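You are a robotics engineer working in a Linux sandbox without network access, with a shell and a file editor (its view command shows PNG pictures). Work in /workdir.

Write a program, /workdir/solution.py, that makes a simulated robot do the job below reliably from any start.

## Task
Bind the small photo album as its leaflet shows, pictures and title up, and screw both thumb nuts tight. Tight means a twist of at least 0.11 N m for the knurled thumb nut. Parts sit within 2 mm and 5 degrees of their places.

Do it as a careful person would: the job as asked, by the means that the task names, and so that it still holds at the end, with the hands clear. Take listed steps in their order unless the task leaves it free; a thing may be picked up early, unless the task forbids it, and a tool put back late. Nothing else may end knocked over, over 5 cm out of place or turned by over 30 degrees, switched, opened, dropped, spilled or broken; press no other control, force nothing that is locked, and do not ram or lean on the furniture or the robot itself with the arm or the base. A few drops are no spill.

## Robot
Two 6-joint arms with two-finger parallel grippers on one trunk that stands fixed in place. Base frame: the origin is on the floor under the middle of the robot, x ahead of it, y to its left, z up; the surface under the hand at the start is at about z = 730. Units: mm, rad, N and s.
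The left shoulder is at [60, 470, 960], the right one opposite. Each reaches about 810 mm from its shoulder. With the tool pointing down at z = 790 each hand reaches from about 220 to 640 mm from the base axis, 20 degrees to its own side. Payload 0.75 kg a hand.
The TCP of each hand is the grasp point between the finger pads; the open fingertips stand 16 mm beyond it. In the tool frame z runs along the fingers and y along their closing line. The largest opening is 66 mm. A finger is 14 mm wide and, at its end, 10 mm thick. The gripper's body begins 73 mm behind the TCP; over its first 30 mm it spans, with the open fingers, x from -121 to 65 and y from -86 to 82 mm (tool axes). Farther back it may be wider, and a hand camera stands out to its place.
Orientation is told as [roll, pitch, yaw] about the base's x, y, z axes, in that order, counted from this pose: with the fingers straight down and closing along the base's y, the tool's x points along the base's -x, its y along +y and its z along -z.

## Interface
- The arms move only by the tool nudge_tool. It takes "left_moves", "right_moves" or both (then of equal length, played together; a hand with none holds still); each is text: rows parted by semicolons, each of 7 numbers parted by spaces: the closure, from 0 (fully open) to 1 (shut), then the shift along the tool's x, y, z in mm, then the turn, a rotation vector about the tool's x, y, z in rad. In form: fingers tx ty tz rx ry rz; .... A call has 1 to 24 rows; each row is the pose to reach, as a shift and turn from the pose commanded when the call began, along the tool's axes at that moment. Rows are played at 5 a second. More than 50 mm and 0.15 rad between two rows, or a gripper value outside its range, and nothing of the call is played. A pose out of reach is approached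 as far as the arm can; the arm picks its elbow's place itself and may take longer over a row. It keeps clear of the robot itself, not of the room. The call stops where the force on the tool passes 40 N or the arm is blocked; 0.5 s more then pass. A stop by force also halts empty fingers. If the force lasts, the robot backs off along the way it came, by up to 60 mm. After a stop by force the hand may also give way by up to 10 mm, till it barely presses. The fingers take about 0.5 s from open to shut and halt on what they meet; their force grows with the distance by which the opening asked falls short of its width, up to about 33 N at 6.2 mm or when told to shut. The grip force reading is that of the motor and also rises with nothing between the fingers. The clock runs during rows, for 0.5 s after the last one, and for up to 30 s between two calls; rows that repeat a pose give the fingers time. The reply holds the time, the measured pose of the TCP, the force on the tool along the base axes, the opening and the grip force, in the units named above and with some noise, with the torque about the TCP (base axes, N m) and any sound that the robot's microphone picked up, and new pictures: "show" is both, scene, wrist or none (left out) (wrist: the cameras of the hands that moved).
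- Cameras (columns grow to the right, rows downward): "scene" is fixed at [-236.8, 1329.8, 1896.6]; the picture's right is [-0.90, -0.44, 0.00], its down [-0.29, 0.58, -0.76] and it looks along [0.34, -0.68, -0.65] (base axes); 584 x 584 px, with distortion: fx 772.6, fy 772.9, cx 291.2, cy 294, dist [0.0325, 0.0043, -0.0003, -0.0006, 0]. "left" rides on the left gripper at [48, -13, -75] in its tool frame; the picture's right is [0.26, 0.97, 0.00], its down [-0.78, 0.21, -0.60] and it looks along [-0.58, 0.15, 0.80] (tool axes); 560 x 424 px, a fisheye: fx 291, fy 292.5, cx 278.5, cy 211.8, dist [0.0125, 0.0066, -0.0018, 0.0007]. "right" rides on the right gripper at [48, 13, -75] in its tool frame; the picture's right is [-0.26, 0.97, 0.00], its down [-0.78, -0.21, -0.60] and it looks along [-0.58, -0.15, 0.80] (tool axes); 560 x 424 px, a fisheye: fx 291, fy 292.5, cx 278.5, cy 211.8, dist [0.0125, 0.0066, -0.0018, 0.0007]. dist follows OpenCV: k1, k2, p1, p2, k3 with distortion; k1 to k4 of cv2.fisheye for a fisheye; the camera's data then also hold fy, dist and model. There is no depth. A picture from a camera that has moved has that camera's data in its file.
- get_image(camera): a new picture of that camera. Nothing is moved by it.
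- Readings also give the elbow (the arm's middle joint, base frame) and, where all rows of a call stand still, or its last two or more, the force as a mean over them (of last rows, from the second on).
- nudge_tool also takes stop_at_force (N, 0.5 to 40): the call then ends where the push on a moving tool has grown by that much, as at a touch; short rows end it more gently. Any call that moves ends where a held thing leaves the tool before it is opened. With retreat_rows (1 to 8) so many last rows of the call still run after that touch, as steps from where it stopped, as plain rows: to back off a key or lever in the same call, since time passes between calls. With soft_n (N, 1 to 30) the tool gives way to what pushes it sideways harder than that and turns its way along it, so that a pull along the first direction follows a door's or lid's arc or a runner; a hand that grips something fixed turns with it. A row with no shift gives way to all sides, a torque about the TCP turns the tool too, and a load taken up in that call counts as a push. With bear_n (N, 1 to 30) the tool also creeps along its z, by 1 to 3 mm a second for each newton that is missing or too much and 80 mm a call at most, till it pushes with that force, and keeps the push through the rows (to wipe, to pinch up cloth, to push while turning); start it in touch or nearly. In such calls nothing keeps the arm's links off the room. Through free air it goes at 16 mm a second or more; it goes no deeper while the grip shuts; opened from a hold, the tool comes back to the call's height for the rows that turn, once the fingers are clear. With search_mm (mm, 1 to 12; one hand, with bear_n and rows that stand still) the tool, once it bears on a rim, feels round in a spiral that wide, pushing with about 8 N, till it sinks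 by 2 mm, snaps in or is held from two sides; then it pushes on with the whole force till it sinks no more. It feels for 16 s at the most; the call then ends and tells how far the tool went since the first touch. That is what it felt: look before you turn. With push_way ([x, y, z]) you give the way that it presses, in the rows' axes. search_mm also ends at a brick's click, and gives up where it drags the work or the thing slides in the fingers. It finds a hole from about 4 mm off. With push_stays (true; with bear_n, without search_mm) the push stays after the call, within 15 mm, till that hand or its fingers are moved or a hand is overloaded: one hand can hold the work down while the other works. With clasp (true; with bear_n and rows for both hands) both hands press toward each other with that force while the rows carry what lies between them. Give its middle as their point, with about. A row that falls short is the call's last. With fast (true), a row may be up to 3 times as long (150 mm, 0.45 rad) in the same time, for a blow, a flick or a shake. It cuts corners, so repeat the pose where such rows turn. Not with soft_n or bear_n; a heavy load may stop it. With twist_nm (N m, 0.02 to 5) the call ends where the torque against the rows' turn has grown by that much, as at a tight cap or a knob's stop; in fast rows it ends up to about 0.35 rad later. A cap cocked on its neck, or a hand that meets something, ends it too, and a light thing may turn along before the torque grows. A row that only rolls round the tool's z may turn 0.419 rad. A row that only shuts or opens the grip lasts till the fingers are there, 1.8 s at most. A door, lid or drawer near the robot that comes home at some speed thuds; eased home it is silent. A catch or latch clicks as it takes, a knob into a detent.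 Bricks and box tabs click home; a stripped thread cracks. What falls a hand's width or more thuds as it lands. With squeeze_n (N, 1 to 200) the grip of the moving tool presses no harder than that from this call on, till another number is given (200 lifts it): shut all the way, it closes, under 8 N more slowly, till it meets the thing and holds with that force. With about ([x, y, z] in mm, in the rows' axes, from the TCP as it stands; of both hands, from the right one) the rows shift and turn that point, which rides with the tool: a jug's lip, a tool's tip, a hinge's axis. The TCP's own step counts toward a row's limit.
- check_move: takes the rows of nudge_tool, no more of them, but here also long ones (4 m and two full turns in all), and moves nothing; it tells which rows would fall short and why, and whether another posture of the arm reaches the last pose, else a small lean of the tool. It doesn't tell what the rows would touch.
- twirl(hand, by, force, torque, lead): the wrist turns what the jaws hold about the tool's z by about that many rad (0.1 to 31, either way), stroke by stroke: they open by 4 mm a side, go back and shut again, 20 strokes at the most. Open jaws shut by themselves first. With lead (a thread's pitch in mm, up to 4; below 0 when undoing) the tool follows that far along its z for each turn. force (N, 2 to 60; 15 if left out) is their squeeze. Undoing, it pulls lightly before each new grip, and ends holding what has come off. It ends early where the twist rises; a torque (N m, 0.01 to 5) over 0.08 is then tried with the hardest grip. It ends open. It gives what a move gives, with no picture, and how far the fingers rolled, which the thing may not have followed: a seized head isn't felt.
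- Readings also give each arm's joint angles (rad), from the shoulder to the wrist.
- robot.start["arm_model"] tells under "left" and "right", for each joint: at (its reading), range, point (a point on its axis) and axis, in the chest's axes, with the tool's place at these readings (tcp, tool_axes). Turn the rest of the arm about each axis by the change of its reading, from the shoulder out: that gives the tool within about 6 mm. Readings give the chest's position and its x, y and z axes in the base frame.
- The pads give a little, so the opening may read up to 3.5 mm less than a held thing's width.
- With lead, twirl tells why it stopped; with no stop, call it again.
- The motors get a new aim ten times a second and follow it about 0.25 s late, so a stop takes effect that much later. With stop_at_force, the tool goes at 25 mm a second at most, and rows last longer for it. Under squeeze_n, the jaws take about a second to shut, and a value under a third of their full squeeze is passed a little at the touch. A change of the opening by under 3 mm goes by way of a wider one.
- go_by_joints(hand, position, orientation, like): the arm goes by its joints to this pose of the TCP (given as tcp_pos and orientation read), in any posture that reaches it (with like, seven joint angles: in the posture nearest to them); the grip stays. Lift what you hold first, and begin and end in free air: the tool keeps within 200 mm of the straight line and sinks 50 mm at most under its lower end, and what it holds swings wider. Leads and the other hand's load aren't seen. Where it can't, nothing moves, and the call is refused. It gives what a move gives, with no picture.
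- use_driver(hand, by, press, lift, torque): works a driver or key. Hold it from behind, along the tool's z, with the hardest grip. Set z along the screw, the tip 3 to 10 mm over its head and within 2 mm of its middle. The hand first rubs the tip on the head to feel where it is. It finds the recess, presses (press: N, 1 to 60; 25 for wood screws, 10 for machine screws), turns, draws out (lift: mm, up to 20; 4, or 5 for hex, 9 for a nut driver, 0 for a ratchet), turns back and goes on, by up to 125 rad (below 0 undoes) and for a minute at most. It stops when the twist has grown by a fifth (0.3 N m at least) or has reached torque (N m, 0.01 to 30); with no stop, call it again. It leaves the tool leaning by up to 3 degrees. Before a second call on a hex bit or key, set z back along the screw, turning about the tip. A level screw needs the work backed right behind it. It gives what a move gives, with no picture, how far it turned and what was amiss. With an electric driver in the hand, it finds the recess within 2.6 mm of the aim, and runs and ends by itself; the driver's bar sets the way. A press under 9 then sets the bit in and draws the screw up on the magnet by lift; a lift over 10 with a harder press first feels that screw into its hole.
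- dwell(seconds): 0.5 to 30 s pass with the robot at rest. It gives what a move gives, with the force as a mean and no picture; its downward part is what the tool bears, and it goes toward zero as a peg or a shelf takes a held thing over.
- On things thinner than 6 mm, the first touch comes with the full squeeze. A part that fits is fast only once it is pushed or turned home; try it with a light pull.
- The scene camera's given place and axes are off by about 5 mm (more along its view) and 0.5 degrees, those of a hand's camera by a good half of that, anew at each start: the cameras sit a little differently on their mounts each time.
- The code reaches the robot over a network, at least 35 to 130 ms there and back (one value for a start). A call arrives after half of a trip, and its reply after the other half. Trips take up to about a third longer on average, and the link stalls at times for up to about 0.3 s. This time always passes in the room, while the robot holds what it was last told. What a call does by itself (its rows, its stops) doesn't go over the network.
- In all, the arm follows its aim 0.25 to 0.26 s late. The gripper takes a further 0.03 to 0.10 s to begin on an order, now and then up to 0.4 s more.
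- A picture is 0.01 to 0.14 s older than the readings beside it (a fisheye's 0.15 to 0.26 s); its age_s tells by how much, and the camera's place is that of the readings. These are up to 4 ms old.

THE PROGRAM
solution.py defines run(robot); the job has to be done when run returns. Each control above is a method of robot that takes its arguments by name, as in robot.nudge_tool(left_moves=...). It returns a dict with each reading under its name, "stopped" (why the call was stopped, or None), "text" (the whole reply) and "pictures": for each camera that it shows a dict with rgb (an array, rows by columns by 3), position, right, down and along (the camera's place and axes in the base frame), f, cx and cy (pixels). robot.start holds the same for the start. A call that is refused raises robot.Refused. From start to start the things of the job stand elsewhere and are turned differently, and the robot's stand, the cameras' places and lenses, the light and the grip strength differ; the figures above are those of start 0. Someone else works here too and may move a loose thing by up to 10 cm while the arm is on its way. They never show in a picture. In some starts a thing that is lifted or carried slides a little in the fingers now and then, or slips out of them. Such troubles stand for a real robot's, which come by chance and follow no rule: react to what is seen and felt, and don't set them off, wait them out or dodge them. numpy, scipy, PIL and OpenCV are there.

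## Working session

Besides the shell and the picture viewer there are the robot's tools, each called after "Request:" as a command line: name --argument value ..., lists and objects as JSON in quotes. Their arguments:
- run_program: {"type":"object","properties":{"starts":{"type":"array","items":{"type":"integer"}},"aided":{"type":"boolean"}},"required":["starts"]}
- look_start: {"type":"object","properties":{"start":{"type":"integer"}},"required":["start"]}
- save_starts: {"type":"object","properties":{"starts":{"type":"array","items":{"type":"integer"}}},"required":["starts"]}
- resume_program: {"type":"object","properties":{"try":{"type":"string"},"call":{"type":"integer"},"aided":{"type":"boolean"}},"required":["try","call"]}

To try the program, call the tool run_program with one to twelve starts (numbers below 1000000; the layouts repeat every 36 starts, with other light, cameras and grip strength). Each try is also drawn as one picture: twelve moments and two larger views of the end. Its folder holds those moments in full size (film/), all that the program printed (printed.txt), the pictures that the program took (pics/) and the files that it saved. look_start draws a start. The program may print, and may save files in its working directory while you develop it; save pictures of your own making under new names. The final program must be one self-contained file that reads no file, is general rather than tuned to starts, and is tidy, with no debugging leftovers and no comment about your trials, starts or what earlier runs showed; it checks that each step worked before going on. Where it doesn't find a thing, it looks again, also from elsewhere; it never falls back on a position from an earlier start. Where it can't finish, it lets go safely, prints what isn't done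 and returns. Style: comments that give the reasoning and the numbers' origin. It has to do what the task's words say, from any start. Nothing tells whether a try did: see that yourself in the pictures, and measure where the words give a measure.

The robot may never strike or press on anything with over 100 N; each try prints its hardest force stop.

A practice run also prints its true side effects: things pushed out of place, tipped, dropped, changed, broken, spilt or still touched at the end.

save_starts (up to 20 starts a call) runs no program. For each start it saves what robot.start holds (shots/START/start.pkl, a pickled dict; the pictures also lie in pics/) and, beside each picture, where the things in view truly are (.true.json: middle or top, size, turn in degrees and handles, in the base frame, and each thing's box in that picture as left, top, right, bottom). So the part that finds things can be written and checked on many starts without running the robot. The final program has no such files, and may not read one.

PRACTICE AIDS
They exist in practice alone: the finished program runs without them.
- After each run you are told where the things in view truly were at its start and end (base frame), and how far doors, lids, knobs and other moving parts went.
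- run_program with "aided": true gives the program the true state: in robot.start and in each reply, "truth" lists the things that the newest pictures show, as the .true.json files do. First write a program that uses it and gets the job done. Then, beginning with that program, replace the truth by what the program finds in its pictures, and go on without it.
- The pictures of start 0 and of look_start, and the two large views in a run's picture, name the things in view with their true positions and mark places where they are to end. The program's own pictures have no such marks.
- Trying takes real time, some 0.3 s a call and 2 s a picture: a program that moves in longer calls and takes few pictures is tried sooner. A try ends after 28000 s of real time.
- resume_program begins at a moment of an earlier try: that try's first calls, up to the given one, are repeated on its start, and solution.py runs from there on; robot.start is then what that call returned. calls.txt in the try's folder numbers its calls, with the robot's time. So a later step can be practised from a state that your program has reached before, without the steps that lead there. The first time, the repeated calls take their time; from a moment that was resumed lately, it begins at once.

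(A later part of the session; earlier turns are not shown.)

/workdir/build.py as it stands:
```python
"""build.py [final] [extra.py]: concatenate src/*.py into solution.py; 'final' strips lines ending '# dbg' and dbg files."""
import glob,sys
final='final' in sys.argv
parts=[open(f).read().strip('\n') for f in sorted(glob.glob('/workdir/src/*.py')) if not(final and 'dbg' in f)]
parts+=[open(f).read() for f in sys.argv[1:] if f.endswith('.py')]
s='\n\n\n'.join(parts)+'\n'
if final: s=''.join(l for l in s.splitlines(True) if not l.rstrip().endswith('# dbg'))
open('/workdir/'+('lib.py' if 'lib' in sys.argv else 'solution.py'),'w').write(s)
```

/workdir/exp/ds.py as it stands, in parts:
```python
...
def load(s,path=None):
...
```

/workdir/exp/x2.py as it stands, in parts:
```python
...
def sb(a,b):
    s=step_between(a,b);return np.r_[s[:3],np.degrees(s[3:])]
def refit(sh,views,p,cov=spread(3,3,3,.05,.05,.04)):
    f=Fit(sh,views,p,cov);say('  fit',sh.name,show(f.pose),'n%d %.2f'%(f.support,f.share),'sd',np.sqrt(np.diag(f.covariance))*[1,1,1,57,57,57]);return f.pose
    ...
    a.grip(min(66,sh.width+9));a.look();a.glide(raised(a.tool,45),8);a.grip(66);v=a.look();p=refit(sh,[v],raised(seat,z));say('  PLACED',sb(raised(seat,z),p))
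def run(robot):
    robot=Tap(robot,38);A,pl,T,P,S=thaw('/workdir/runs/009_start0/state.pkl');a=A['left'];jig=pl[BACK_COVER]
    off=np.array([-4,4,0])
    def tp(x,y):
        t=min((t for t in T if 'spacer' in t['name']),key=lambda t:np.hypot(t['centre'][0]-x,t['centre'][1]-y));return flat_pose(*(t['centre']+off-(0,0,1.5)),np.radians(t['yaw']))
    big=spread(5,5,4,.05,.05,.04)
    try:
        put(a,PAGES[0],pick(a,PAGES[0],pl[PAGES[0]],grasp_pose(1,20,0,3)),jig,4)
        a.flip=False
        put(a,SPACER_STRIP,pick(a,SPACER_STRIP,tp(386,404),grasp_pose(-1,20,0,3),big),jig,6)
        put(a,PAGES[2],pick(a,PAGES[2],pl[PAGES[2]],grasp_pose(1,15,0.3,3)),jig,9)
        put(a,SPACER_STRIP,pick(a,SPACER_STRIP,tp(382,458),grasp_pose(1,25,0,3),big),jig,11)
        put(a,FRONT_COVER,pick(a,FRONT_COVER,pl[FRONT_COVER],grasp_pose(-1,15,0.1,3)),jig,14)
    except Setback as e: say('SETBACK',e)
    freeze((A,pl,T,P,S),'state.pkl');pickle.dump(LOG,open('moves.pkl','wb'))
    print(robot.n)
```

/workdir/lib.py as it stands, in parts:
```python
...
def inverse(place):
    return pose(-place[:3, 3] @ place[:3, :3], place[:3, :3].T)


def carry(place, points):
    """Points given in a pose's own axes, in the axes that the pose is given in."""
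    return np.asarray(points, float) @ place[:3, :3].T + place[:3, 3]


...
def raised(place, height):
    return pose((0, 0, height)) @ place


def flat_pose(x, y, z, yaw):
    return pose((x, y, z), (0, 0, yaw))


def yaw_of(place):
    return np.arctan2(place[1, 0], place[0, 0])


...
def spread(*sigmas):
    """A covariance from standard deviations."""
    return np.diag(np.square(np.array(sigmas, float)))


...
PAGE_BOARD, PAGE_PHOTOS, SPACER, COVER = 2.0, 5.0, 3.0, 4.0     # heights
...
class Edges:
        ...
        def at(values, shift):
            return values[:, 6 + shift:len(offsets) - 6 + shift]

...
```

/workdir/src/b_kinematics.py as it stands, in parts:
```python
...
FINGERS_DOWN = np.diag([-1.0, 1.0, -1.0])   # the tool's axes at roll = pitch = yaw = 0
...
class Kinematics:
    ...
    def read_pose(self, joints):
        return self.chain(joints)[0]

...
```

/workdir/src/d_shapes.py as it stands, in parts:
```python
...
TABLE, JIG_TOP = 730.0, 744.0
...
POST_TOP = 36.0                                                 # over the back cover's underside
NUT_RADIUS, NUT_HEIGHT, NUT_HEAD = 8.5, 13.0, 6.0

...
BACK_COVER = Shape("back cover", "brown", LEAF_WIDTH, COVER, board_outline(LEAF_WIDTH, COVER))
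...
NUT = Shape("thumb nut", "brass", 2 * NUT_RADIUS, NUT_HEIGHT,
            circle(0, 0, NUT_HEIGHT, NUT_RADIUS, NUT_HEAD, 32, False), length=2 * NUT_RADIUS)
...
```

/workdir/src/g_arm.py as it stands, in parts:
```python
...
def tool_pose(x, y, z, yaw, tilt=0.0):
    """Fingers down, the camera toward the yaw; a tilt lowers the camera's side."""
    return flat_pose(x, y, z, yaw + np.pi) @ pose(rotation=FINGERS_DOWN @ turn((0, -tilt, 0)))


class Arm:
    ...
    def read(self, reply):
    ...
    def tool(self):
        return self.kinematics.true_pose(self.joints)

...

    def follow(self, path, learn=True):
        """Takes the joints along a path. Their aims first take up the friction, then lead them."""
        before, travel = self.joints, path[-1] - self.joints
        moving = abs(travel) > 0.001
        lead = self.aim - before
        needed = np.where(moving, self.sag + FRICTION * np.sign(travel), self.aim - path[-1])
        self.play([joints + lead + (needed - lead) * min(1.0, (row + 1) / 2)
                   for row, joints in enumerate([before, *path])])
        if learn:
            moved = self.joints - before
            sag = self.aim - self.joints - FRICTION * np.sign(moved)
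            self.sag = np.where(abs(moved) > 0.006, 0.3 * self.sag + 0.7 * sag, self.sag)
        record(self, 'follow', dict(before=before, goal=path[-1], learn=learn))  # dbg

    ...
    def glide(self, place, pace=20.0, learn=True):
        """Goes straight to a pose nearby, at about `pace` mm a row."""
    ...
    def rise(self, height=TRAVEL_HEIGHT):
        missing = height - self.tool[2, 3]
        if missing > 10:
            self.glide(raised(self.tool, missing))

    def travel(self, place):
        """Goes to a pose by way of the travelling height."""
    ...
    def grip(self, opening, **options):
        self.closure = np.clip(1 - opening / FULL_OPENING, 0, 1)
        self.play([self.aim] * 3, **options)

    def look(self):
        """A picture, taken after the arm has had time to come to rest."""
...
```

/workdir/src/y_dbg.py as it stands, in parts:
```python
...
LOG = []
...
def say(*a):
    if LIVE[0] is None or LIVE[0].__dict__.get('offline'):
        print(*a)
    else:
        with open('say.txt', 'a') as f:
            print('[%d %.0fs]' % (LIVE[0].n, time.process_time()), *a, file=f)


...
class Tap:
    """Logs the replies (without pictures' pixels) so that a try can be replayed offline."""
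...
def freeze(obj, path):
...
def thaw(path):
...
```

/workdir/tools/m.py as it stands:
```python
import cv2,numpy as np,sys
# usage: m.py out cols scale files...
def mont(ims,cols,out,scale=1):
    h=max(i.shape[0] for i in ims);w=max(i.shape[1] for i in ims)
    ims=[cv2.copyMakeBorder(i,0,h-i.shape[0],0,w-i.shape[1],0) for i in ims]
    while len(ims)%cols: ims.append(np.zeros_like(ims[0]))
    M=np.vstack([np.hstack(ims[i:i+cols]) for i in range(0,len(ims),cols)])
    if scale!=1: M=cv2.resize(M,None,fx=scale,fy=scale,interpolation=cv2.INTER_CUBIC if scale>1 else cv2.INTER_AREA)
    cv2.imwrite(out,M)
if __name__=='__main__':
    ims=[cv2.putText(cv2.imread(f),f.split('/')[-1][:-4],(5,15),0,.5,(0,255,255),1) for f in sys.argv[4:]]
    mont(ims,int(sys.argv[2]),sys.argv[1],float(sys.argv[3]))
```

View /workdir/view/a.png

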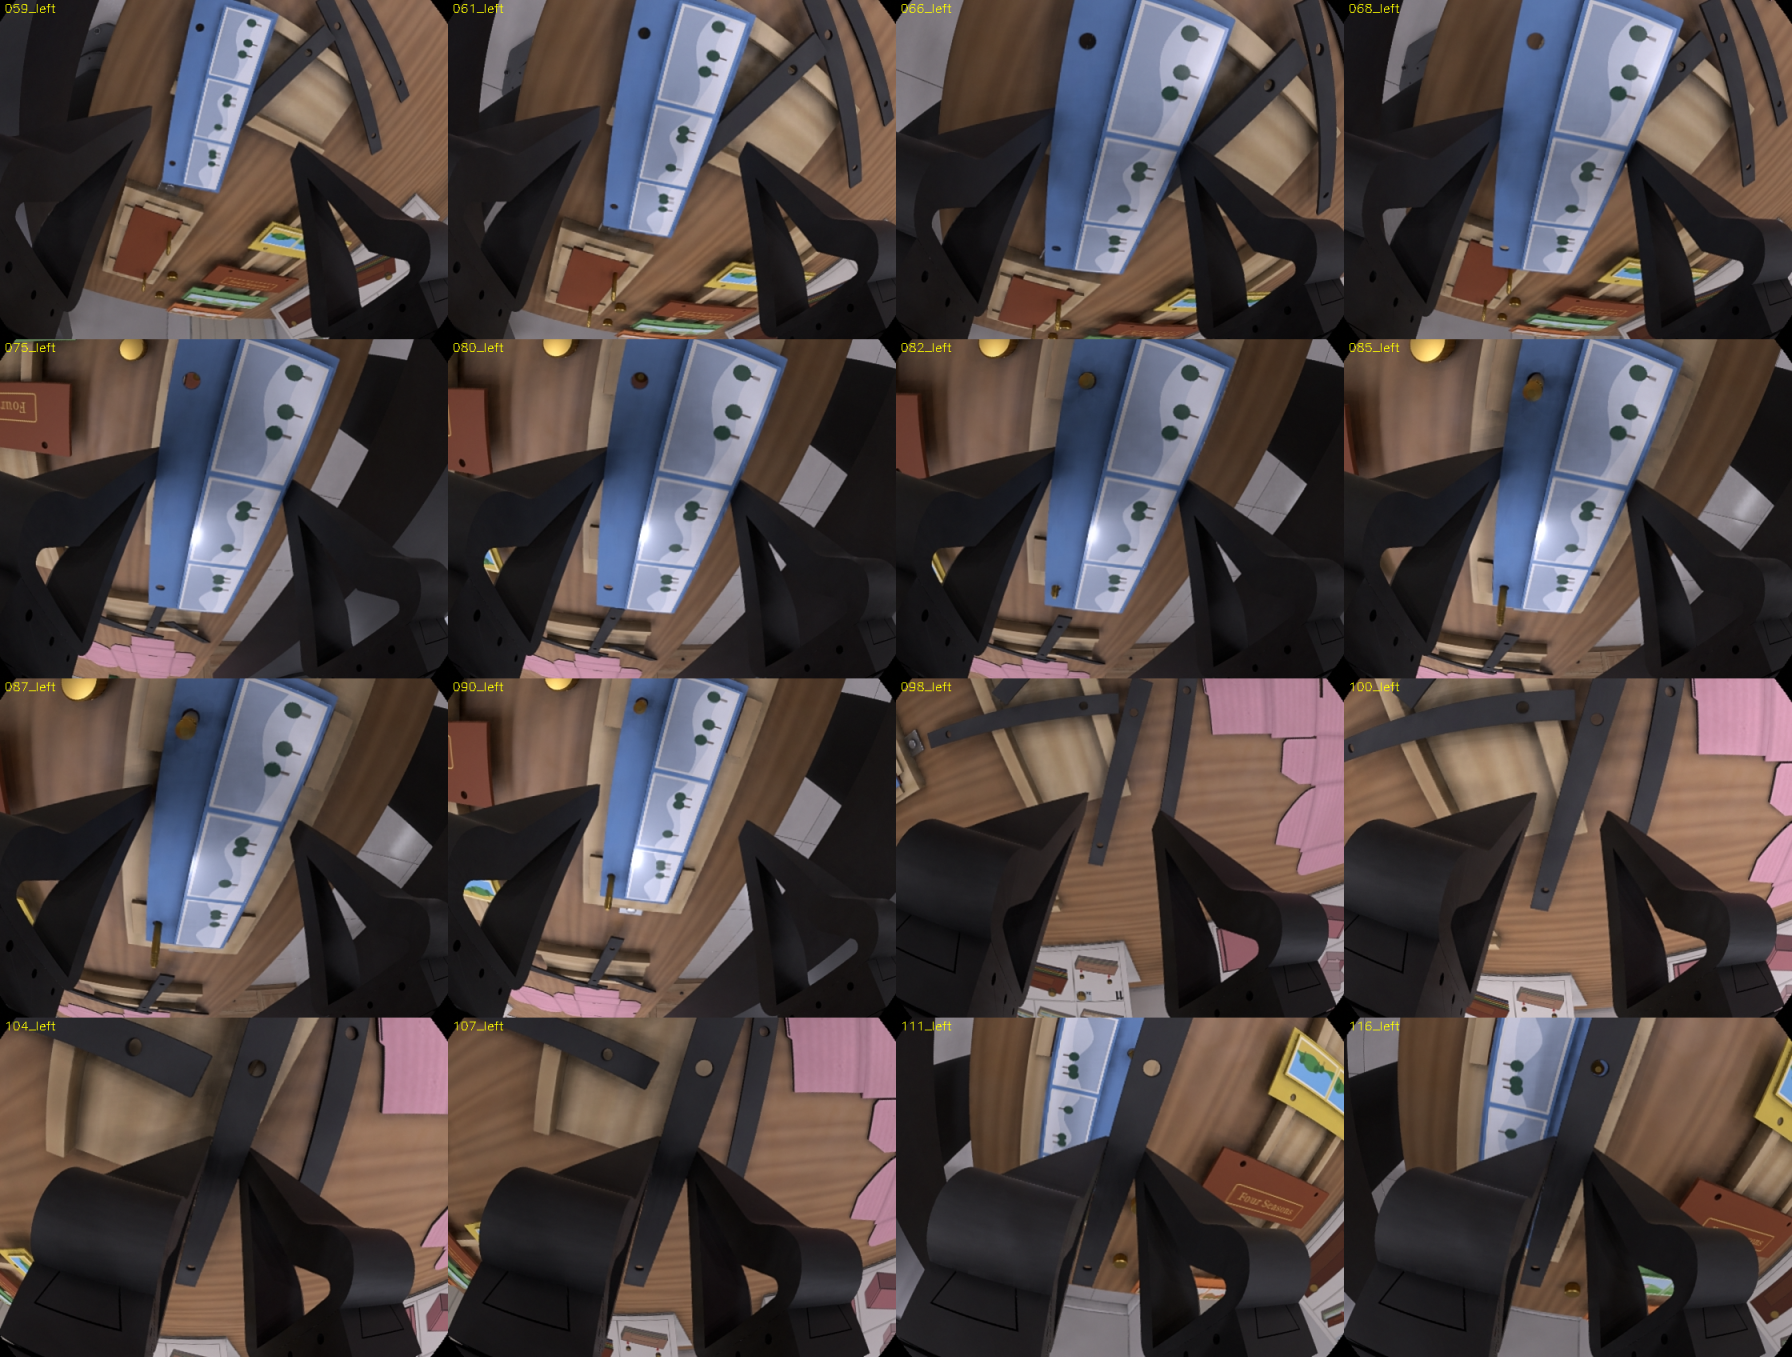

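```bash
cd /workdir/runs/010_start0/pics; python3 /workdir/tools/m.py /workdir/view/a.png 4 0.8 {118,120,123,126,138,150,160,166,169,173,175,194,206,213,221,227}_left.png; cat ../calls.txt | sed -n '36,60p' | tr '\n' ';'
```

```text
36 100.5 s nudge_tool;37 106.0 s nudge_tool;38 106.7 s nudge_tool;39 107.9 s nudge_tool;40 112.0 s nudge_tool;41 113.4 s nudge_tool;42 114.5 s nudge_tool;43 116.0 s nudge_tool;44 117.1 s nudge_tool;45 118.6 s nudge_tool;46 120.0 s nudge_tool;47 121.4 s nudge_tool;48 122.5 s nudge_tool;49 124.4 s nudge_tool;50 125.4 s nudge_tool;51 127.0 s nudge_tool;52 132.4 s nudge_tool;53 135.6 s nudge_tool;54 137.0 s nudge_tool;55 138.0 s nudge_tool;56 139.7 s nudge_tool;57 141.2 s nudge_tool;58 142.6 s nudge_tool;59 143.6 s nudge_tool;60 145.3 s nudge_tool;
```

View /workdir/view/a.png

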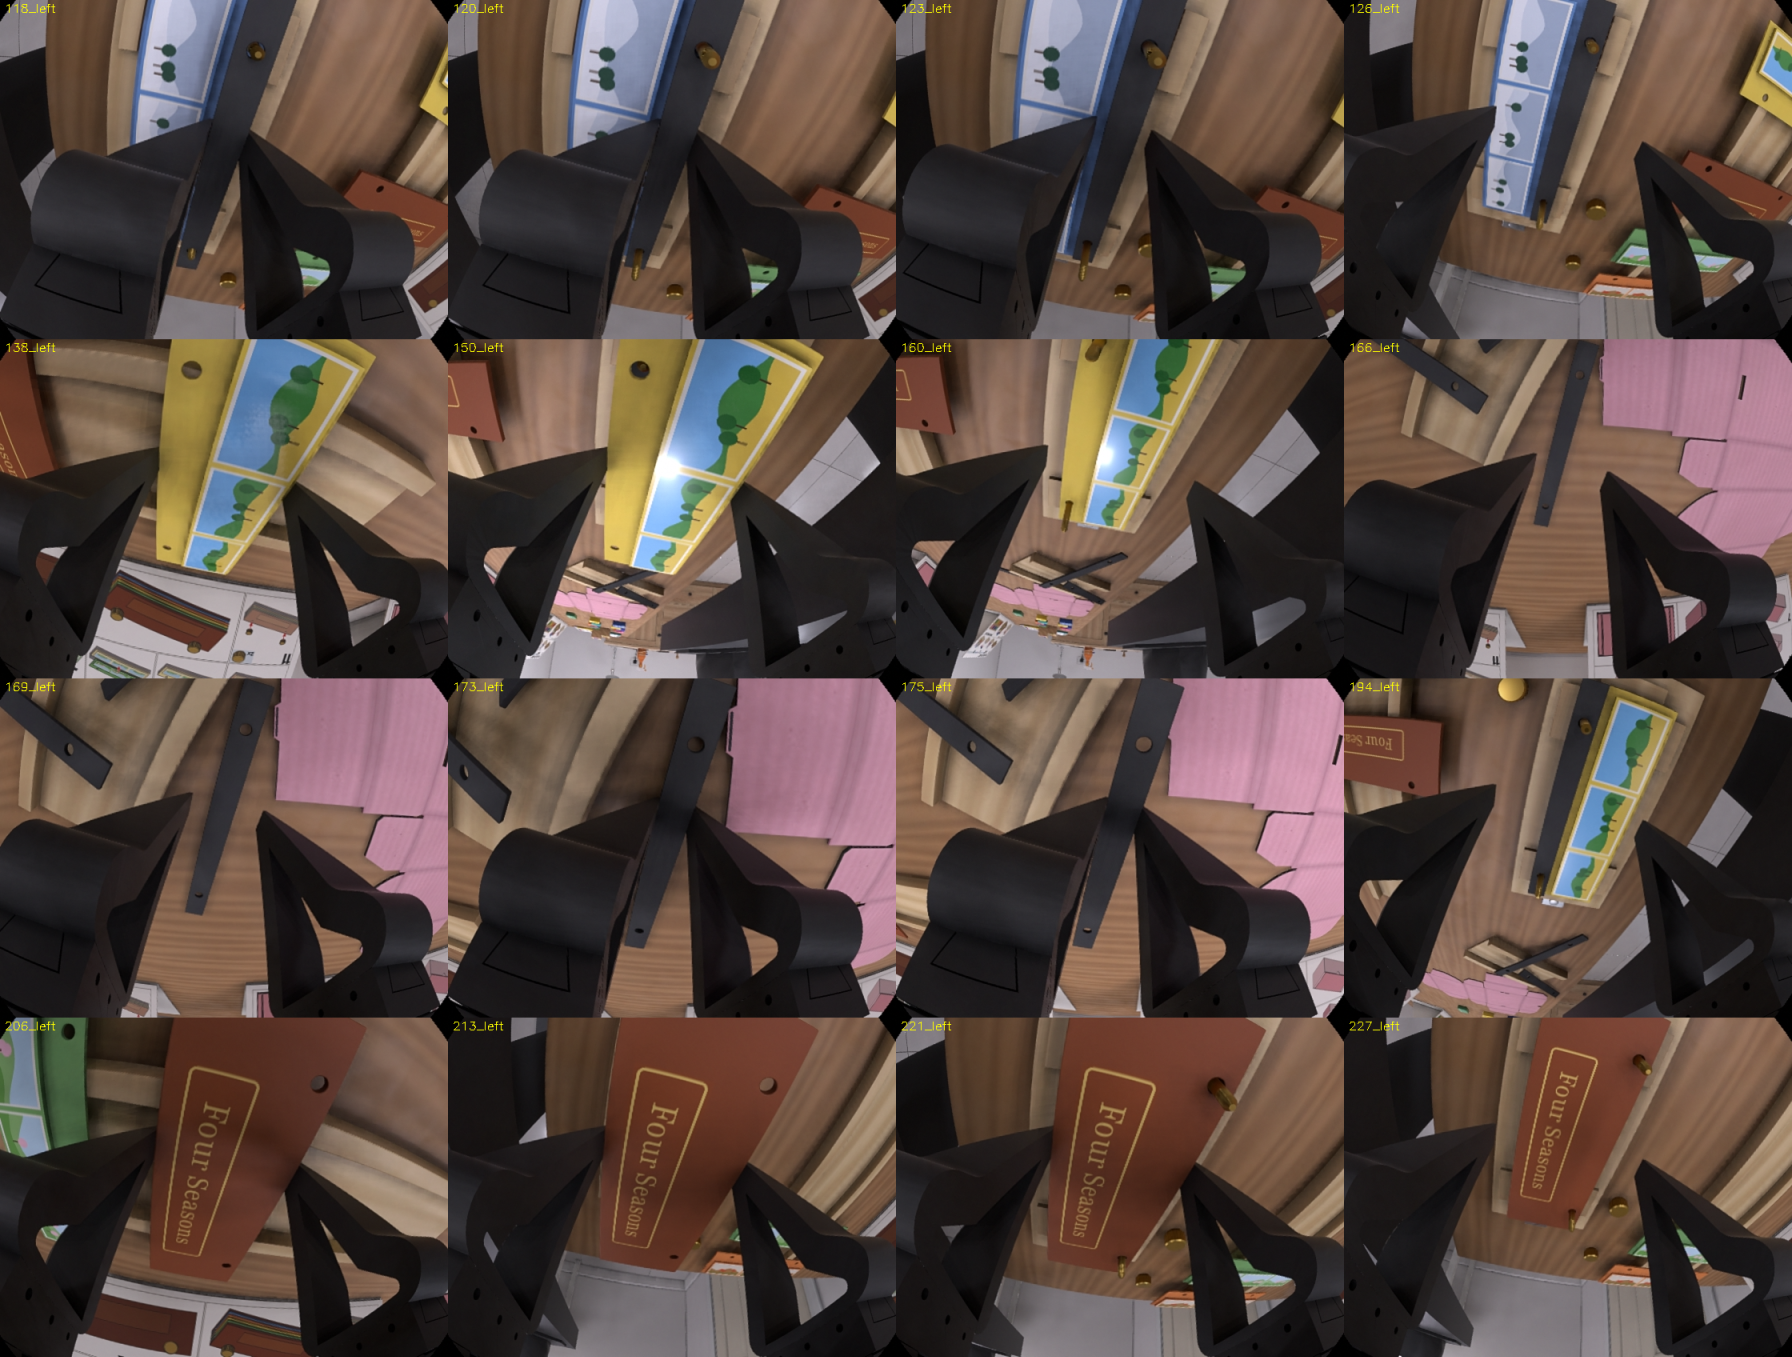

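```bash
cd /workdir
python3 - <<'E'
import cv2,sys,pickle,numpy as np
sys.path.insert(0,'tools');from m import mont
d='runs/010_start0/pics/%03d_left.png'
def crop(n,x,y,r=36): return cv2.resize(cv2.imread(d%n)[max(0,y-r):max(0,y-r)+2*r,x-r:x+r],None,fx=5,fy=5,interpolation=cv2.INTER_CUBIC)
mont([crop(221,350,278),crop(227,342,236),crop(126,316,262),crop(120,324,68),crop(221,405,95),crop(221,282,314),crop(227,372,58),crop(116,320,62)],4,'view/a.png')
np.set_printoptions(precision=1,suppress=True,linewidth=200)
L=pickle.load(open('runs/010_start0/moves.pkl','rb'))
for m in L[:62]:
    print(m['n'],'L' if m['learn'] else '-','want',(m['goal']-m['before'])*1e3,'err',(m['q']-m['goal'])*1e3,'lead',(m['aim']-m['q'])*1e3)
E
```

```text
40 L want [ 731.   130.1  357.2  -93.  -535.8 -475.5] err [  4.5  -7.8   1.4 -11.9  -4.1   8.5] lead [ 2.7 17.4  5.2  0.2 -0.6 -4.2]
41 L want [ -4.5  36.6  11.7   7.6 -37.4  -2.5] err [ 2.4 -2.3 -1.   1.1 -0.4  1.2] lead [-1.4 17.3  6.7 -0.4 -1.5 -2.9]
43 L want [ -12.   198.6   38.   -12.4 -221.5   11.9] err [ 2.8 -5.  -5.3 -5.2 13.8 -4.2] lead [ -1.8  21.6  11.7   1.1 -15.4   3.5]
45 L want [ -3.6  84.9   7.9  -9.  -92.7  19.3] err [-0.3  4.2 -0.4  1.1 -2.1 -0. ] lead [-0.6 16.  10.5 -1.6 -9.1  2.3]
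46 - want [  0.3  52.7   2.3 -19.2 -55.7  19.8] err [ -7.2  -7.7  -0.2  15.9   7.6 -12.7] lead [  6.3  24.9  10.6 -17.2 -17.4  14.9]
49 L want [  -0.  -156.9  -14.3   38.6  168.9  -43. ] err [ 0.5  2.1  6.8  3.8 -8.8  1.5] lead [  3.1 -12.9  -5.4  -1.    6.   -0.2]
51 L want [  -0.  -193.4  -59.8   26.1  250.9  -32.9] err [ 2.4 -2.3  7.4 -6.2 -3.1 10.8] lead [ -0.6 -10.  -10.8   6.3   6.5 -10.5]
53 L want [ 419.8  592.1 -858.8  156.4  310.5 3210.5] err [ 0.1  8.9 -4.2 -7.3  5.3 -5. ] lead [ 1.9  8.5 -4.3 11.7  0.3 -1.3]
54 L want [ -0.1  34.1  29.   10.4 -72.6  -1.4] err [  2.    2.8 -11.2  -6.6   7.3   1.8] lead [  0.1   8.4  14.6  16.1 -12.4  -5.6]
56 L want [ -1.3  25.5  21.7   7.  -47.2  -3.5] err [-0.1  0.6 -1.3 -3.9 -3.1  3.1] lead [-1.   8.6 12.6 13.4 -7.1 -6.9]
57 L want [  0.1  22.2   8.2   5.6 -26.4  -6.2] err [ 0.7 -2.   2.5 -3.8 -3.7  4.2] lead [-1.7 10.7  9.7 13.3 -4.3 -8. ]
58 L want [ -0.7  19.7   1.6   5.2 -18.   -6.6] err [-0.1 -3.1  6.4 -1.6 -4.6  1.5] lead [-0.9 13.2  4.  11.1 -0.9 -5.3]
60 - want [  0.1  24.9  -2.7   4.  -21.6  -4.8] err [-0.1  3.7 -2.7 -1.9  8.   3.1] lead [ -0.9   8.6  -0.3  11.5 -10.2  -6.9]
62 - want [ -0.3  44.5   5.8   5.8 -58.6  -9.5] err [-0.5 -5.2 -3.6 -0.7 10.6  5.4] lead [ -0.5  17.5   9.6  10.2 -12.8  -9.2]
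66 L want [  0.  -92.7 -13.   -7.2 104.8  11.9] err [-2.4 12.4  5.5  0.   0.5 -7.9] lead [  1.4 -28.1  -8.5   5.5   4.2   5.1]
70 L want [  0.  -98.1 -44.1  -6.2 141.2  12.7] err [-0.2  5.2  0.  -3.6 -3.3  5.3] lead [  1.4 -29.6  -6.9   9.1   7.7  -8.1]
72 L want [ -842.   -405.5   618.7   -71.6  -260.8 -2866.1] err [ -2.9 -14.2  -5.7  19.6   4.9 -14.9] lead [  1.9 -13.9   7.8 -11.5  -5.2   7.4]
73 L want [  2.9  42.   18.9 -19.6 -45.8  14.9] err [-1.  -6.4  0.1  9.7  3.2 -7.5] lead [  5.1  16.3   5.9 -15.4  -7.   11.4]
75 L want [  -4.2  158.7   43.6   10.7 -200.3    4.5] err [ 9.4 -0.3 -1.1  4.1 -4.2  6.9] lead [ -8.3  14.6   7.1 -12.5  -1.8   2.3]
77 L want [-14.4  65.    1.5  10.4 -55.8 -25.4] err [ 6.9  2.9 -0.   2.5  9.7 -0.6] lead [ -5.9  11.7   6.8 -13.8 -12.7   4. ]
78 - want [ -6.9  42.    1.1   0.2 -55.2  -2.5] err [ 4.3 -2.8 -1.7  4.   0.1 -8.4] lead [ -8.   15.3   8.4 -18.   -9.9  12.2]
81 L want [   0.  -124.4   -9.2   -7.   132.6    8.4] err [-4.7  2.4  3.6 -2.2 -2.4 -8.3] lead [ -3.7 -17.9  -5.8 -14.8  -0.4  13.1]
83 L want [   0.  -169.9  -53.5   -6.3  222.1    8.7] err [-4.8 -6.2 12.  -2.  -6.9 -3. ] lead [  1.7 -11.  -14.3 -13.5   5.7   7.8]
84 L want [ 788.4  323.8 -494.5   12.2  175.9 -299.9] err [ -2.9   7.1  -7.4 -17.4   7.6  13.9] lead [  2.1   8.   -3.3   7.3  -3.9 -10.1]
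85 L want [  2.9  42.9  33.6  19.1 -83.6 -17. ] err [ -0.1  -2.6  -3.5 -23.8  -3.3   6.2] lead [  1.3  12.7   7.   13.7  -5.4 -12.2]
87 L want [ -4.8  34.8   9.1  37.4 -30.9 -22.5] err [  0.1  -0.6  -1.9 -22.9   0.1   3.5] lead [ -1.9  12.5   7.9  12.8  -6.4 -13.8]
88 L want [ -0.1  25.1   8.6  24.1 -31.1  -5.5] err [-2.   0.3 -0.8 -3.6 -1.9 -6.6] lead [ 0.3 12.1  8.   9.5 -4.5 -6.1]
89 L want [  2.   18.7   4.7   4.6 -20.9   5.1] err [-1.5  2.  -1.9 -3.3  0.7 -2.7] lead [ 2.8 10.2  9.7 11.7 -5.8 -4.4]
91 - want [  2.2  20.9   4.4   2.1 -27.2   5.2] err [-1.6  1.6 -4.8 -2.6  9.  -3.3] lead [  2.8   9.2  12.7  11.  -14.6  -3.8]
93 - want [  1.5  32.1   7.    4.4 -44.5   0.7] err [-1.1  1.3 -3.9 -1.3  5.6  2.5] lead [  2.3   9.6  11.7   9.7 -11.1  -6.9]
97 L want [  0.  -97.1 -15.6  -4.9 112.    7.6] err [ 0.4 10.3  3.6 -6.8  1.5 -3.4] lead [  2.2 -27.4  -4.8  11.3  -0.1  -3.7]
101 L want [  0.  -90.5 -40.2  -3.5 130.    6.6] err [ 1.8 -2.   9.  -3.3 -7.   0.8] lead [  0.9 -22.4 -12.7  12.5   7.3  -7.9]
102 L want [-292.5   67.4  -86.2 -299.5 -220.3 1472.9] err [  1.1  -3.9  -6.1  12.8   8.1 -13.1] lead [-2.8  8.9 -3.9 -1.2 -9.8  5.5]
103 L want [ -1.1  21.8  16.1 -19.7 -35.   23.2] err [ -2.1  -1.4 -10.5   7.7   3.   -2.5] lead [ -0.4   9.2  13.7  -5.1 -10.4   4. ]
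105 L want [  -8.3  100.5   54.1  -22.7 -157.7   31.9] err [  1.4  -2.4 -10.1  -3.7   7.6   4.3] lead [ -3.9  11.2  13.4   0.9 -17.1  -1. ]
107 L want [ -4.4  44.4  15.3  -2.3 -56.9   9.9] err [ 1.7  0.7 -0.6 -9.6 -8.1  9.1] lead [-5.2  9.8 10.9  9.4 -6.7 -8.9]
108 - want [ -1.7  31.1   0.5  -4.5 -21.9   7.7] err [ 0.2 -4.1  1.5  1.1 -0.7 -2.6] lead [-3.7 14.1  8.9  5.4 -8.4 -3.6]
111 L want [ -0.  -87.7  -5.7  35.7  89.6 -43.3] err [ 0.3 11.7  2.2 13.9  3.9 -4.7] lead [  0.3 -29.7  -0.5  -3.4  -6.   -2.5]
113 L want [  -0.  -123.8  -43.2   40.1  162.3  -53.8] err [ 0.8  0.8 11.6 -4.7 -7.4 10.4] lead [ -1.2 -27.   -9.8   5.5   2.5 -14.2]
114 L want [ 464.9  173.6 -314.3   94.4  625.  1910. ] err [-3.  -3.  -2.4 -6.1 -2.5 -8.7] lead [ 2.5  4.3 -4.  10.2  2.8 -1.4]
115 L want [  3.   38.5  24.9   5.  -55.   15.1] err [ 0.9 -2.5 -5.3 -3.1  0.6  1.8] lead [ 0.7  5.9  9.6 11.5 -5.6 -5.9]
117 L want [  0.3  25.1  20.5  -1.1 -42.4   8.2] err [-1.8 -2.8 -3.6  1.  -0.6 -8.3] lead [ 1.3  7.9 11.6  3.4 -4.8  3. ]
118 L want [  1.8  23.5  10.1  -1.8 -26.4  11.5] err [-2.3 -2.4  3.1 -5.2 -0.4 -4.9] lead [ 3.9  9.5  7.5  9.6 -4.6 -0.4]
119 L want [  2.3  18.6   0.7   4.6 -19.3   7.3] err [ 0.1  0.6  0.3 -4.3  5.9  3.5] lead [  1.5   8.2   6.5  16.3 -10.7  -5.4]
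121 - want [ -0.3  19.6   2.7   3.4 -28.9  -0.9] err [ 0.2  3.1 -2.7 -2.7  6.8  0.6] lead [  1.4   5.2  11.1  14.7 -15.7  -5.4]
123 - want [  0.1  31.9   4.3   0.6 -41.1   4.5] err [ 0.3 -0.5 -1.6 -1.9  5.   3.3] lead [  1.3   8.8  10.   15.4 -13.9  -7.6]
127 L want [ -0.  -84.  -12.4   3.4  95.4 -11.4] err [-0.6 16.1  3.9 -0.9 -4.2  6.8] lead [  3.2 -35.7  -4.5  13.    2.3 -12.1]
131 L want [ -0.  -83.1 -40.4   2.7 122.2 -13.7] err [ 3.2  2.4  0.6 -3.6 -1.4  5.1] lead [ -0.4 -33.3  -3.9  15.6   2.4 -10.5]
133 L want [-1097.5  -597.    912.9   111.6  -593.2 -2990.4] err [  2.3 -14.2  -3.   26.   -2.5  -7.8] lead [ -3.7 -18.3   8.2 -13.9  -2.4  -1.1]
134 L want [ -2.3  86.3  32.9 -26.  -98.9   7.8] err [ -2.2 -11.6   1.6   5.3   1.1  -9.1] lead [ -0.7  17.    5.7 -15.4  -4.3   6.6]
136 L want [ -10.3  177.    27.1   28.8 -179.1  -23.6] err [  1.2  -2.1  -3.8   9.    3.7 -17.5] lead [ -4.1  15.7   9.9 -18.8  -7.6  14.1]
138 L want [ -8.5  70.8   3.8  15.5 -71.6 -13.1] err [ 3.7  5.5 -1.8 -0.8  4.4  0.8] lead [ -7.5   9.5  10.6 -15.3 -11.    8. ]
139 - want [ -3.7  42.9   0.2   6.2 -50.8  -7. ] err [ -0.1 -11.9   2.   11.7   8.8 -10.7] lead [ -3.7  23.    8.4 -27.3 -18.4  18.9]
142 L want [   0.  -134.4   -3.6  -14.4  136.8   16.5] err [10.5  0.4  3.7  3.3 -2.5 -7.8] lead [ -0.9 -17.2  -3.9 -22.8  -0.1  17.1]
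144 L want [   0.  -212.9  -59.6  -14.9  270.6   19.8] err [ -0.8  -0.7  13.5  -7.7 -11.6   9.3] lead [  0.3 -16.4 -13.7 -14.2  10.7   5.4]
145 L want [1046.1  464.1 -727.5  -62.1  246.9 2936.5] err [ -5.7   5.4  -6.5 -25.9  11.2   6.6] lead [ 4.9  6.  -3.2  9.5 -3.9  1.6]
146 L want [  5.7  32.   29.4  24.9 -71.2  -4.6] err [  1.1   2.3 -13.4  -9.8   4.7   9.2] lead [  2.1   5.3  17.3  15.4 -12.3  -6.6]
148 L want [  2.3  28.5  19.3  -0.5 -36.7   2. ] err [ 1.9 -3.6  3.7 -1.6 -7.  10.8] lead [ 0.5  9.6  9.6 15.4 -3.8 -7.2]
149 L want [ -1.9  25.6   3.6   0.9 -22.2  -9.5] err [-0.3  0.   1.9  0.5  1.7  8.6] lead [ -0.3   8.5   8.8  14.   -7.7 -13.6]
150 L want [  0.3  17.1   2.5  -1.1 -23.2  -7.6] err [-0.4  2.8 -1.6  0.9  2.4  7.8] lead [ -0.2   5.7  12.3   7.6  -9.6 -12.8]
152 - want [  0.4  18.9   4.6  -1.6 -26.9  -6.5] err [-2.  -0.5 -2.3  2.7  2.2  2.5] lead [  1.4   7.1  13.    5.8 -11.1  -7.5]
154 - want [  2.2  19.5   5.5  -3.5 -26.5  -1.2] err [-0.3 -1.4 -0.6 -3.7  0.8  2.9] lead [ 2.7  7.9 11.3 12.2 -9.6 -7.8]
```

View /workdir/view/a.png

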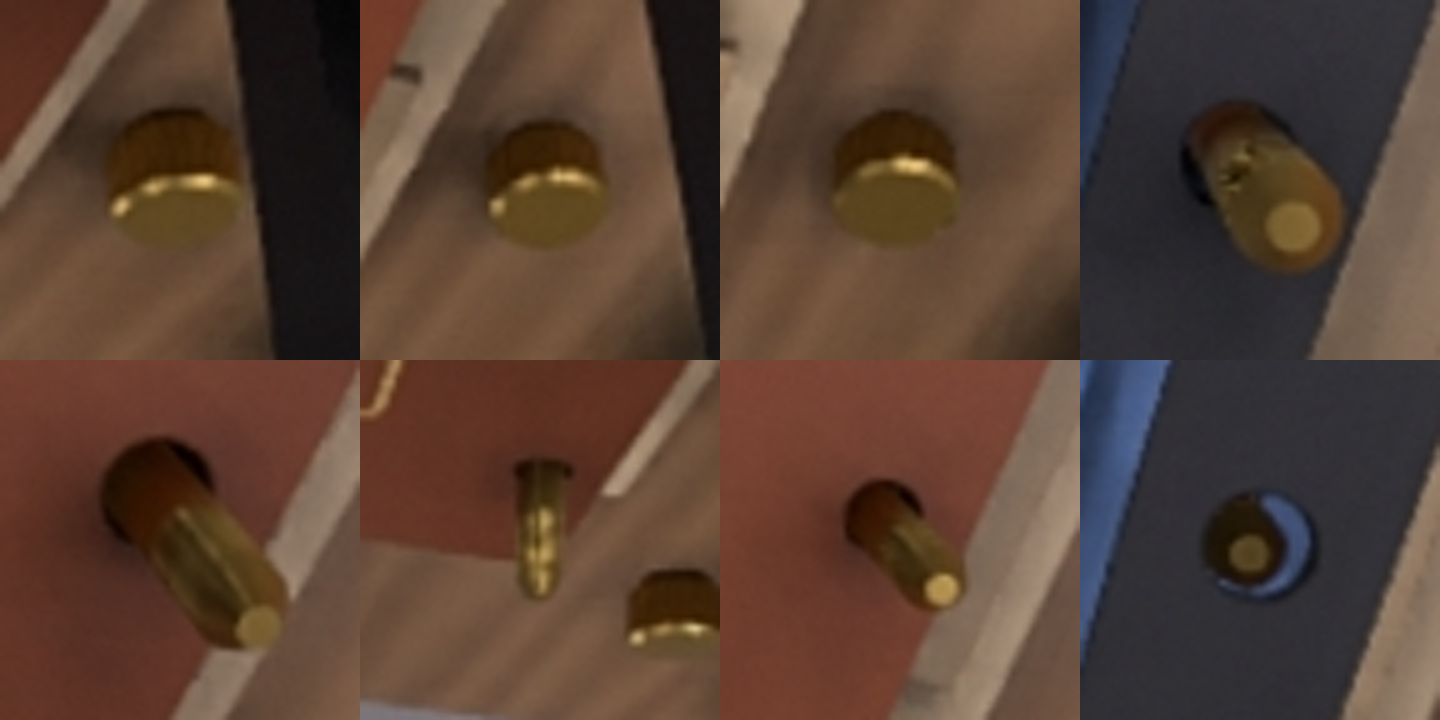

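```bash
cd /workdir && python3 - <<'E'
p='src/g_arm.py';s=open(p).read()
s=s.replace('''    def follow(self, path''','''    def take_aim(self):
        """Commands the arm to where it stands, so that its last command is known again."""
        reading = self.kinematics.read_pose(self.joints)
        orientation = Rotation.from_matrix(reading[:3, :3] @ FINGERS_DOWN).as_euler("xyz")
        self.aim = self.joints
        self.read(self.robot.go_by_joints(
            hand=self.side, position=reading[:3, 3].tolist(), orientation=orientation.tolist(),
            like=np.insert(self.joints, 2, 0).tolist()))

    def follow(self, path''')
open(p,'w').write(s)
p='src/d_shapes.py';s=open(p).read()
s=s.replace("8.5, 13.0, 6.0","8.5, 13.0, 12.0")
open(p,'w').write(s)
E
python3 - <<'E'
s=open('/workdir/exp/x2.py').read()
s=s[:s.index('def run')]+'''
def run(robot):
    robot=Tap(robot,190);A,pl,T,P,S=thaw('/workdir/runs/010_start0/state.pkl');a=A['left'];jig=pl[BACK_COVER];jig=flat_pose(*jig[:2,3],JIG_TOP,yaw_of(jig))
    a.rise();a.take_aim();a.sag[:]=0
    try:
        p=flat_pose(352,34,730,0);G=tool_pose(0,0,3+16,np.pi/2);a.grip(40)
        a.travel(raised(p@G,90));v0=a.look();p=refit(NUT,[v0],p,spread(4,4,.5,.001,.001,.001))
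        a.glide(raised(p@G,35));v=a.look();p=refit(NUT,[v0,v],p,spread(2,2,2,.001,.001,.001))
        for h in(14,7,0):
            a.glide(raised(p@G,h),8,learn=h>0);say('  at',h,sb(raised(p@G,h),a.tool))
        a.look();a.grip(0);say('  closed',a.opening,sb(p@G,a.tool));v=a.look();p=refit(NUT,[v],p,spread(2,2,1,.001,.001,.001));H=inverse(a.tool)@p;say('  in hand',H[:3,3])
        a.glide(raised(a.tool,40),8);v=a.look();p=refit(NUT,[v],a.tool@H,spread(2,2,1,.001,.001,.001));say('  lifted',(inverse(a.tool)@p)[:3,3],a.opening)
        post=flat_pose(*carry(jig,(-60,21.5,36)),0);at=lambda h:raised(post,h)@inverse(H)
        a.travel(at(50));a.look()
        for h in(24,12,3):
            a.glide(at(h),5);say('  over',h,sb(raised(post,h),a.tool@H))
        a.look()
        for h in(-2,-5,-8,-11):
            a.glide(at(h),2,learn=False);say('  in',h,sb(post,a.tool@H),(a.aim-a.joints)*1e3)
            if h==-5:a.look()
        a.look()
        freeze((A,pl,T,P,S,H,post),'state.pkl');print('state at',robot.n)
        for i in range(4):
            r=robot.twirl(hand='left',by=12.0,lead=0.8,torque=0.16);a.read(r);say(r['text'][-600:] if i==0 else '', sb(post,a.tool@H),a.opening)
            robot.get_image(camera='left')
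    except Setback as e: say('SETBACK',e)
    pickle.dump(LOG,open('moves.pkl','wb'))
    print(robot.n)
'''
open('/workdir/exp/x3.py','w').write(s)
E
python3 build.py exp/x3.py; tail -2 runs/010_start0/calls.txt
```

```text
189 350.0 s nudge_tool
190 351.0 s nudge_tool
```

Request:
resume_program --try "010_start0" --call 190

```text
start 0: the program ran to its end; ended at 399 s after 37 calls; force stops 1, the hardest at 40 N; side effects: none; picture: runs/011_start0/film.png
truly, at the start (base frame, mm): blue album page middle [280.0, 319.0, 750.0], turned 104.0 degrees; album spacer middle [252.0, 415.0, 747.0], turned 119.0 degrees; orange album page middle [477.0, -94.0, 748.0], turned -1.0 degrees; album spacer middle [310.0, 339.0, 748.0], turned 78.0 degrees; yellow album page middle [498.0, 200.0, 748.0], turned -179.0 degrees; album spacer middle [386.0, 404.0, 747.0], turned -27.0 degrees; green album page middle [479.0, -5.0, 748.0], turned -1.0 degrees; album spacer middle [382.0, 458.0, 731.0], turned 164.0 degrees; album front cover middle [482.0, 84.0, 748.0], turned -1.0 degrees; knurled thumb nut middle [355.0, 30.0, 737.0], turned 93.0 degrees; knurled thumb nut middle [361.0, -63.0, 737.0], turned -36.0 degrees; album back cover middle [285.0, 100.0, 762.0], turned -90.0 degrees; spacer rest middle [322.0, 365.0, 738.0], turned 2.0 degrees; page rest middle [482.0, 84.0, 738.0], turned -91.0 degrees; album leaflet middle [735.0, 147.0, 863.0], turned -90.0 degrees; pink mailer right inner wall middle [320.0, 518.0, 731.0], turned to -0.0 degrees (shut 90.0, open 0.0)
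truly, at the end (base frame, mm): blue album page middle [285.0, 99.0, 750.0], turned -90.0 degrees; album spacer middle [253.0, 415.0, 746.0], turned 120.0 degrees; orange album page middle [477.0, -94.0, 748.0], turned -1.0 degrees; album spacer middle [309.0, 338.0, 747.0], turned 79.0 degrees; yellow album page middle [498.0, 200.0, 748.0], turned -179.0 degrees; album spacer middle [389.0, 356.0, 749.0], turned -39.0 degrees; green album page middle [479.0, -5.0, 748.0], turned -1.0 degrees; album spacer middle [382.0, 458.0, 731.0], turned 164.0 degrees; album front cover middle [482.0, 84.0, 748.0], turned -1.0 degrees; knurled thumb nut middle [357.0, 29.0, 737.0], turned 93.0 degrees; knurled thumb nut middle [361.0, -63.0, 737.0], turned -36.0 degrees; album back cover middle [285.0, 99.0, 762.0], turned -90.0 degrees; page rest middle [482.0, 84.0, 738.0], turned -91.0 degrees; spacer rest middle [323.0, 365.0, 738.0], turned 2.0 degrees; pink mailer right inner wall middle [320.0, 518.0, 731.0], turned to -0.0 degrees (shut 90.0, open 0.0); pink mailer right wall top middle [320.0, 548.0, 731.0], turned to -0.0 degrees (shut 90.0, open 0.0)
truly, parts that move: pink mailer right inner wall turns from 90 (shut) to 0 (open) degrees: -0 at the start, -0 to -0 on the way, -0 at the end; pink mailer right wall top turns from 90 (shut) to 0 (open) degrees: -0 at the start, -0 to -0 on the way, -0 at the end; pink mailer right outer wall turns from 90 (shut) to 0 (open) degrees: -0 at the start, -0 to -0 on the way, -0 at the end; pink mailer right back ear turns from 90 (shut) to 0 (open) degrees: 0 at the start, 0 to 0 on the way, 0 at the end; pink mailer right front ear turns from 90 (shut) to 0 (open) degrees: -0 at the start, -0 to -0 on the way, -0 at the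 end; pink mailer right lid wing turns from 90 (shut) to 0 (open) degrees: 0 at the start, 0 to 0 on the way, 0 at the end; pink mailer front wall turns from 90 (shut) to 0 (open) degrees: 0 at the start, 0 to 0 on the way, 0 at the end
state at 219
227
```

```bash
cd /workdir && cut -c1-420 runs/011_start0/say.txt; cd runs/011_start0/pics; ls *_left.png | tr '\n' ' '; python3 /workdir/tools/m.py /workdir/view/a.png 4 0.8 $(ls *_left.png | tail -12); head -c 600 ../calls.txt | tr '\n' ';'; wc -l ../calls.txt; grep -v nudge ../calls.txt
```

```text
[192 2s] go_by_joints time: 349.7 None
[196 2s]   fit thumb nut [352.72  33.03 729.9   -0.     0.     0.  ] n15 0.49 sd [0.24 0.33 0.5  0.06 0.06 0.06]
[198 2s]   fit thumb nut [352.79  33.04 728.6   -0.     0.    -0.  ] n32 0.51 sd [0.2  0.49 1.1  0.06 0.06 0.06]
[199 2s]   at 14 [-1.44  0.39 -0.8  -0.36 -0.16  0.01]
[200 2s]   at 7 [-1.36  0.57 -6.19 -0.36 -0.27  0.01]
[201 2s]   at 0 [ -1.67   0.92 -13.05  -0.21  -0.51   0.54]
[203 2s]   closed 0.2 [ -5.39  -1.67 -12.06  -0.24  -1.09   0.49]
[204 2s]   fit thumb nut [354.94  31.7  728.85  -0.     0.    -0.  ] n2 0.16 sd [0.37 0.71 0.98 0.06 0.06 0.06]
[204 2s]   in hand [ 4.77  3.55 30.75]
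[206 2s]   fit thumb nut [352.89  39.25 758.95   1.17   0.4    0.44] n8 0.47 sd [0.3  0.37 0.98 0.06 0.06 0.06]
[206 2s]   lifted [ 6.91  0.59 31.08] 0.2
[210 3s]   over 24 [ 0.95 -0.67  3.84 -0.58 -0.39 -0.1 ]
[211 3s]   over 12 [ 1.09 -0.43  0.83 -0.15 -0.19 -0.03]
[212 3s]   over 3 [ 0.15  0.43  0.89  0.11  0.01 -0.06]
[214 3s]   in -2 [ 0.31  0.18 -1.12  0.1   0.02 -0.08] [ 0.85 -0.98  2.1   3.37 -8.5   0.91]
[215 3s]   in -5 [ 0.17  0.41 -4.59  0.2   0.09 -0.09] [ 0.79 -2.58  2.78  3.68 -9.75  0.94]
[217 3s]   in -8 [ 0.14  0.18 -7.99  0.19  0.09 -0.1 ] [ 0.47 -3.87  3.27  3.45 -8.9   1.09]
[218 3s]   in -11 [  0.21  -0.12 -10.22   0.07   0.1   -0.11] [ 0.96 -1.8   3.17  1.49 -9.25  3.21]
[220 3s] twirl time: 392.3 the jaws are shut, and hold nothing
[220 3s] 
left_elbow: [167.3, 332.7, 1211.6]
right_tcp_pos: [331.8, -500.9, 984.1]
right_orientation: [0.022, -0.021, -0.003]
right_wrist_force: [-0.6, -0.6, -0.2]
right_mean force: [-0.2, -0.11, 0.07]
right_ft_torque: [0.02, -0.02, -0.02]
right_gripper_width: 65.9
right_gripper_force: 0.1
right_joint angles: [-0.131, -0.257, 0.0, 2.103, 0.026, 1.279, -0.136]
right_elbow: [43.6, -465.7, 1267.8]
chest position: [-0.2, 0.2, 960.0]
chest axes: [[1.0, 0.0, 0.0], [0.0, 1.0, 0.0], [0.0, 0.0, 1.0]]
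stops so far: 1, the hardest at 40 N
fingers rolled: 0.0
strokes: 0
stopped: the jaws are shut, and hold nothing [  0.04   0.51 -10.9    0.13   0.04  -0.05] 0.2
[221 3s] get_image taken None
[222 3s] twirl time: 394.5 the jaws are shut, and hold nothing
[222 3s]  [ -0.32   0.87 -11.38   0.24   0.16  -0.05] 0.2
[223 3s] get_image taken None
[224 3s] twirl time: 396.7 the jaws are shut, and hold nothing
[224 3s]  [ -0.53   1.26 -11.58   0.24   0.16  -0.06] 0.2
[225 3s] get_image taken None
[226 3s] twirl time: 398.9 the jaws are shut, and hold nothing
[226 3s]  [ -0.73   1.36 -11.88   0.24   0.16  -0.06] 0.2
[227 3s] get_image taken None
228_left.png 234_left.png 236_left.png 241_left.png 243_left.png 245_left.png 248_left.png 252_left.png 256_left.png 259_left.png 261_left.png 263_left.png 265_left.png 267_left.png 1 5.2 s nudge_tool;2 7.4 s nudge_tool;3 8.4 s nudge_tool;4 10.5 s nudge_tool;5 11.4 s nudge_tool;6 16.3 s nudge_tool;7 17.3 s nudge_tool;8 20.9 s nudge_tool;9 21.9 s nudge_tool;10 25.5 s nudge_tool;11 26.5 s nudge_tool;12 28.4 s nudge_tool;13 29.3 s nudge_tool;14 34.8 s nudge_tool;15 38.6 s nudge_tool;16 39.6 s nudge_tool;17 44.4 s nudge_tool;18 45.4 s nudge_tool;19 50.2 s nudge_tool;20 63.3 s nudge_tool;21 64.3 s nudge_tool;22 69.1 s nudge_tool;23 70.1 s nudge_tool;24 71.9 s nudge_tool;25 72.9 s nudge_tool;26 76.6 s nudge_tool;27 77.5 s nudge_tool;28 81.2 s nudge_tool;29 82.2 s nudge_tool;30 227 ../calls.txt
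192 349.7 s go_by_joints
220 392.3 s twirl
221 392.4 s get_image
222 394.5 s twirl
223 394.6 s get_image
224 396.7 s twirl
225 396.8 s get_image
226 398.9 s twirl
227 399.1 s get_image
```

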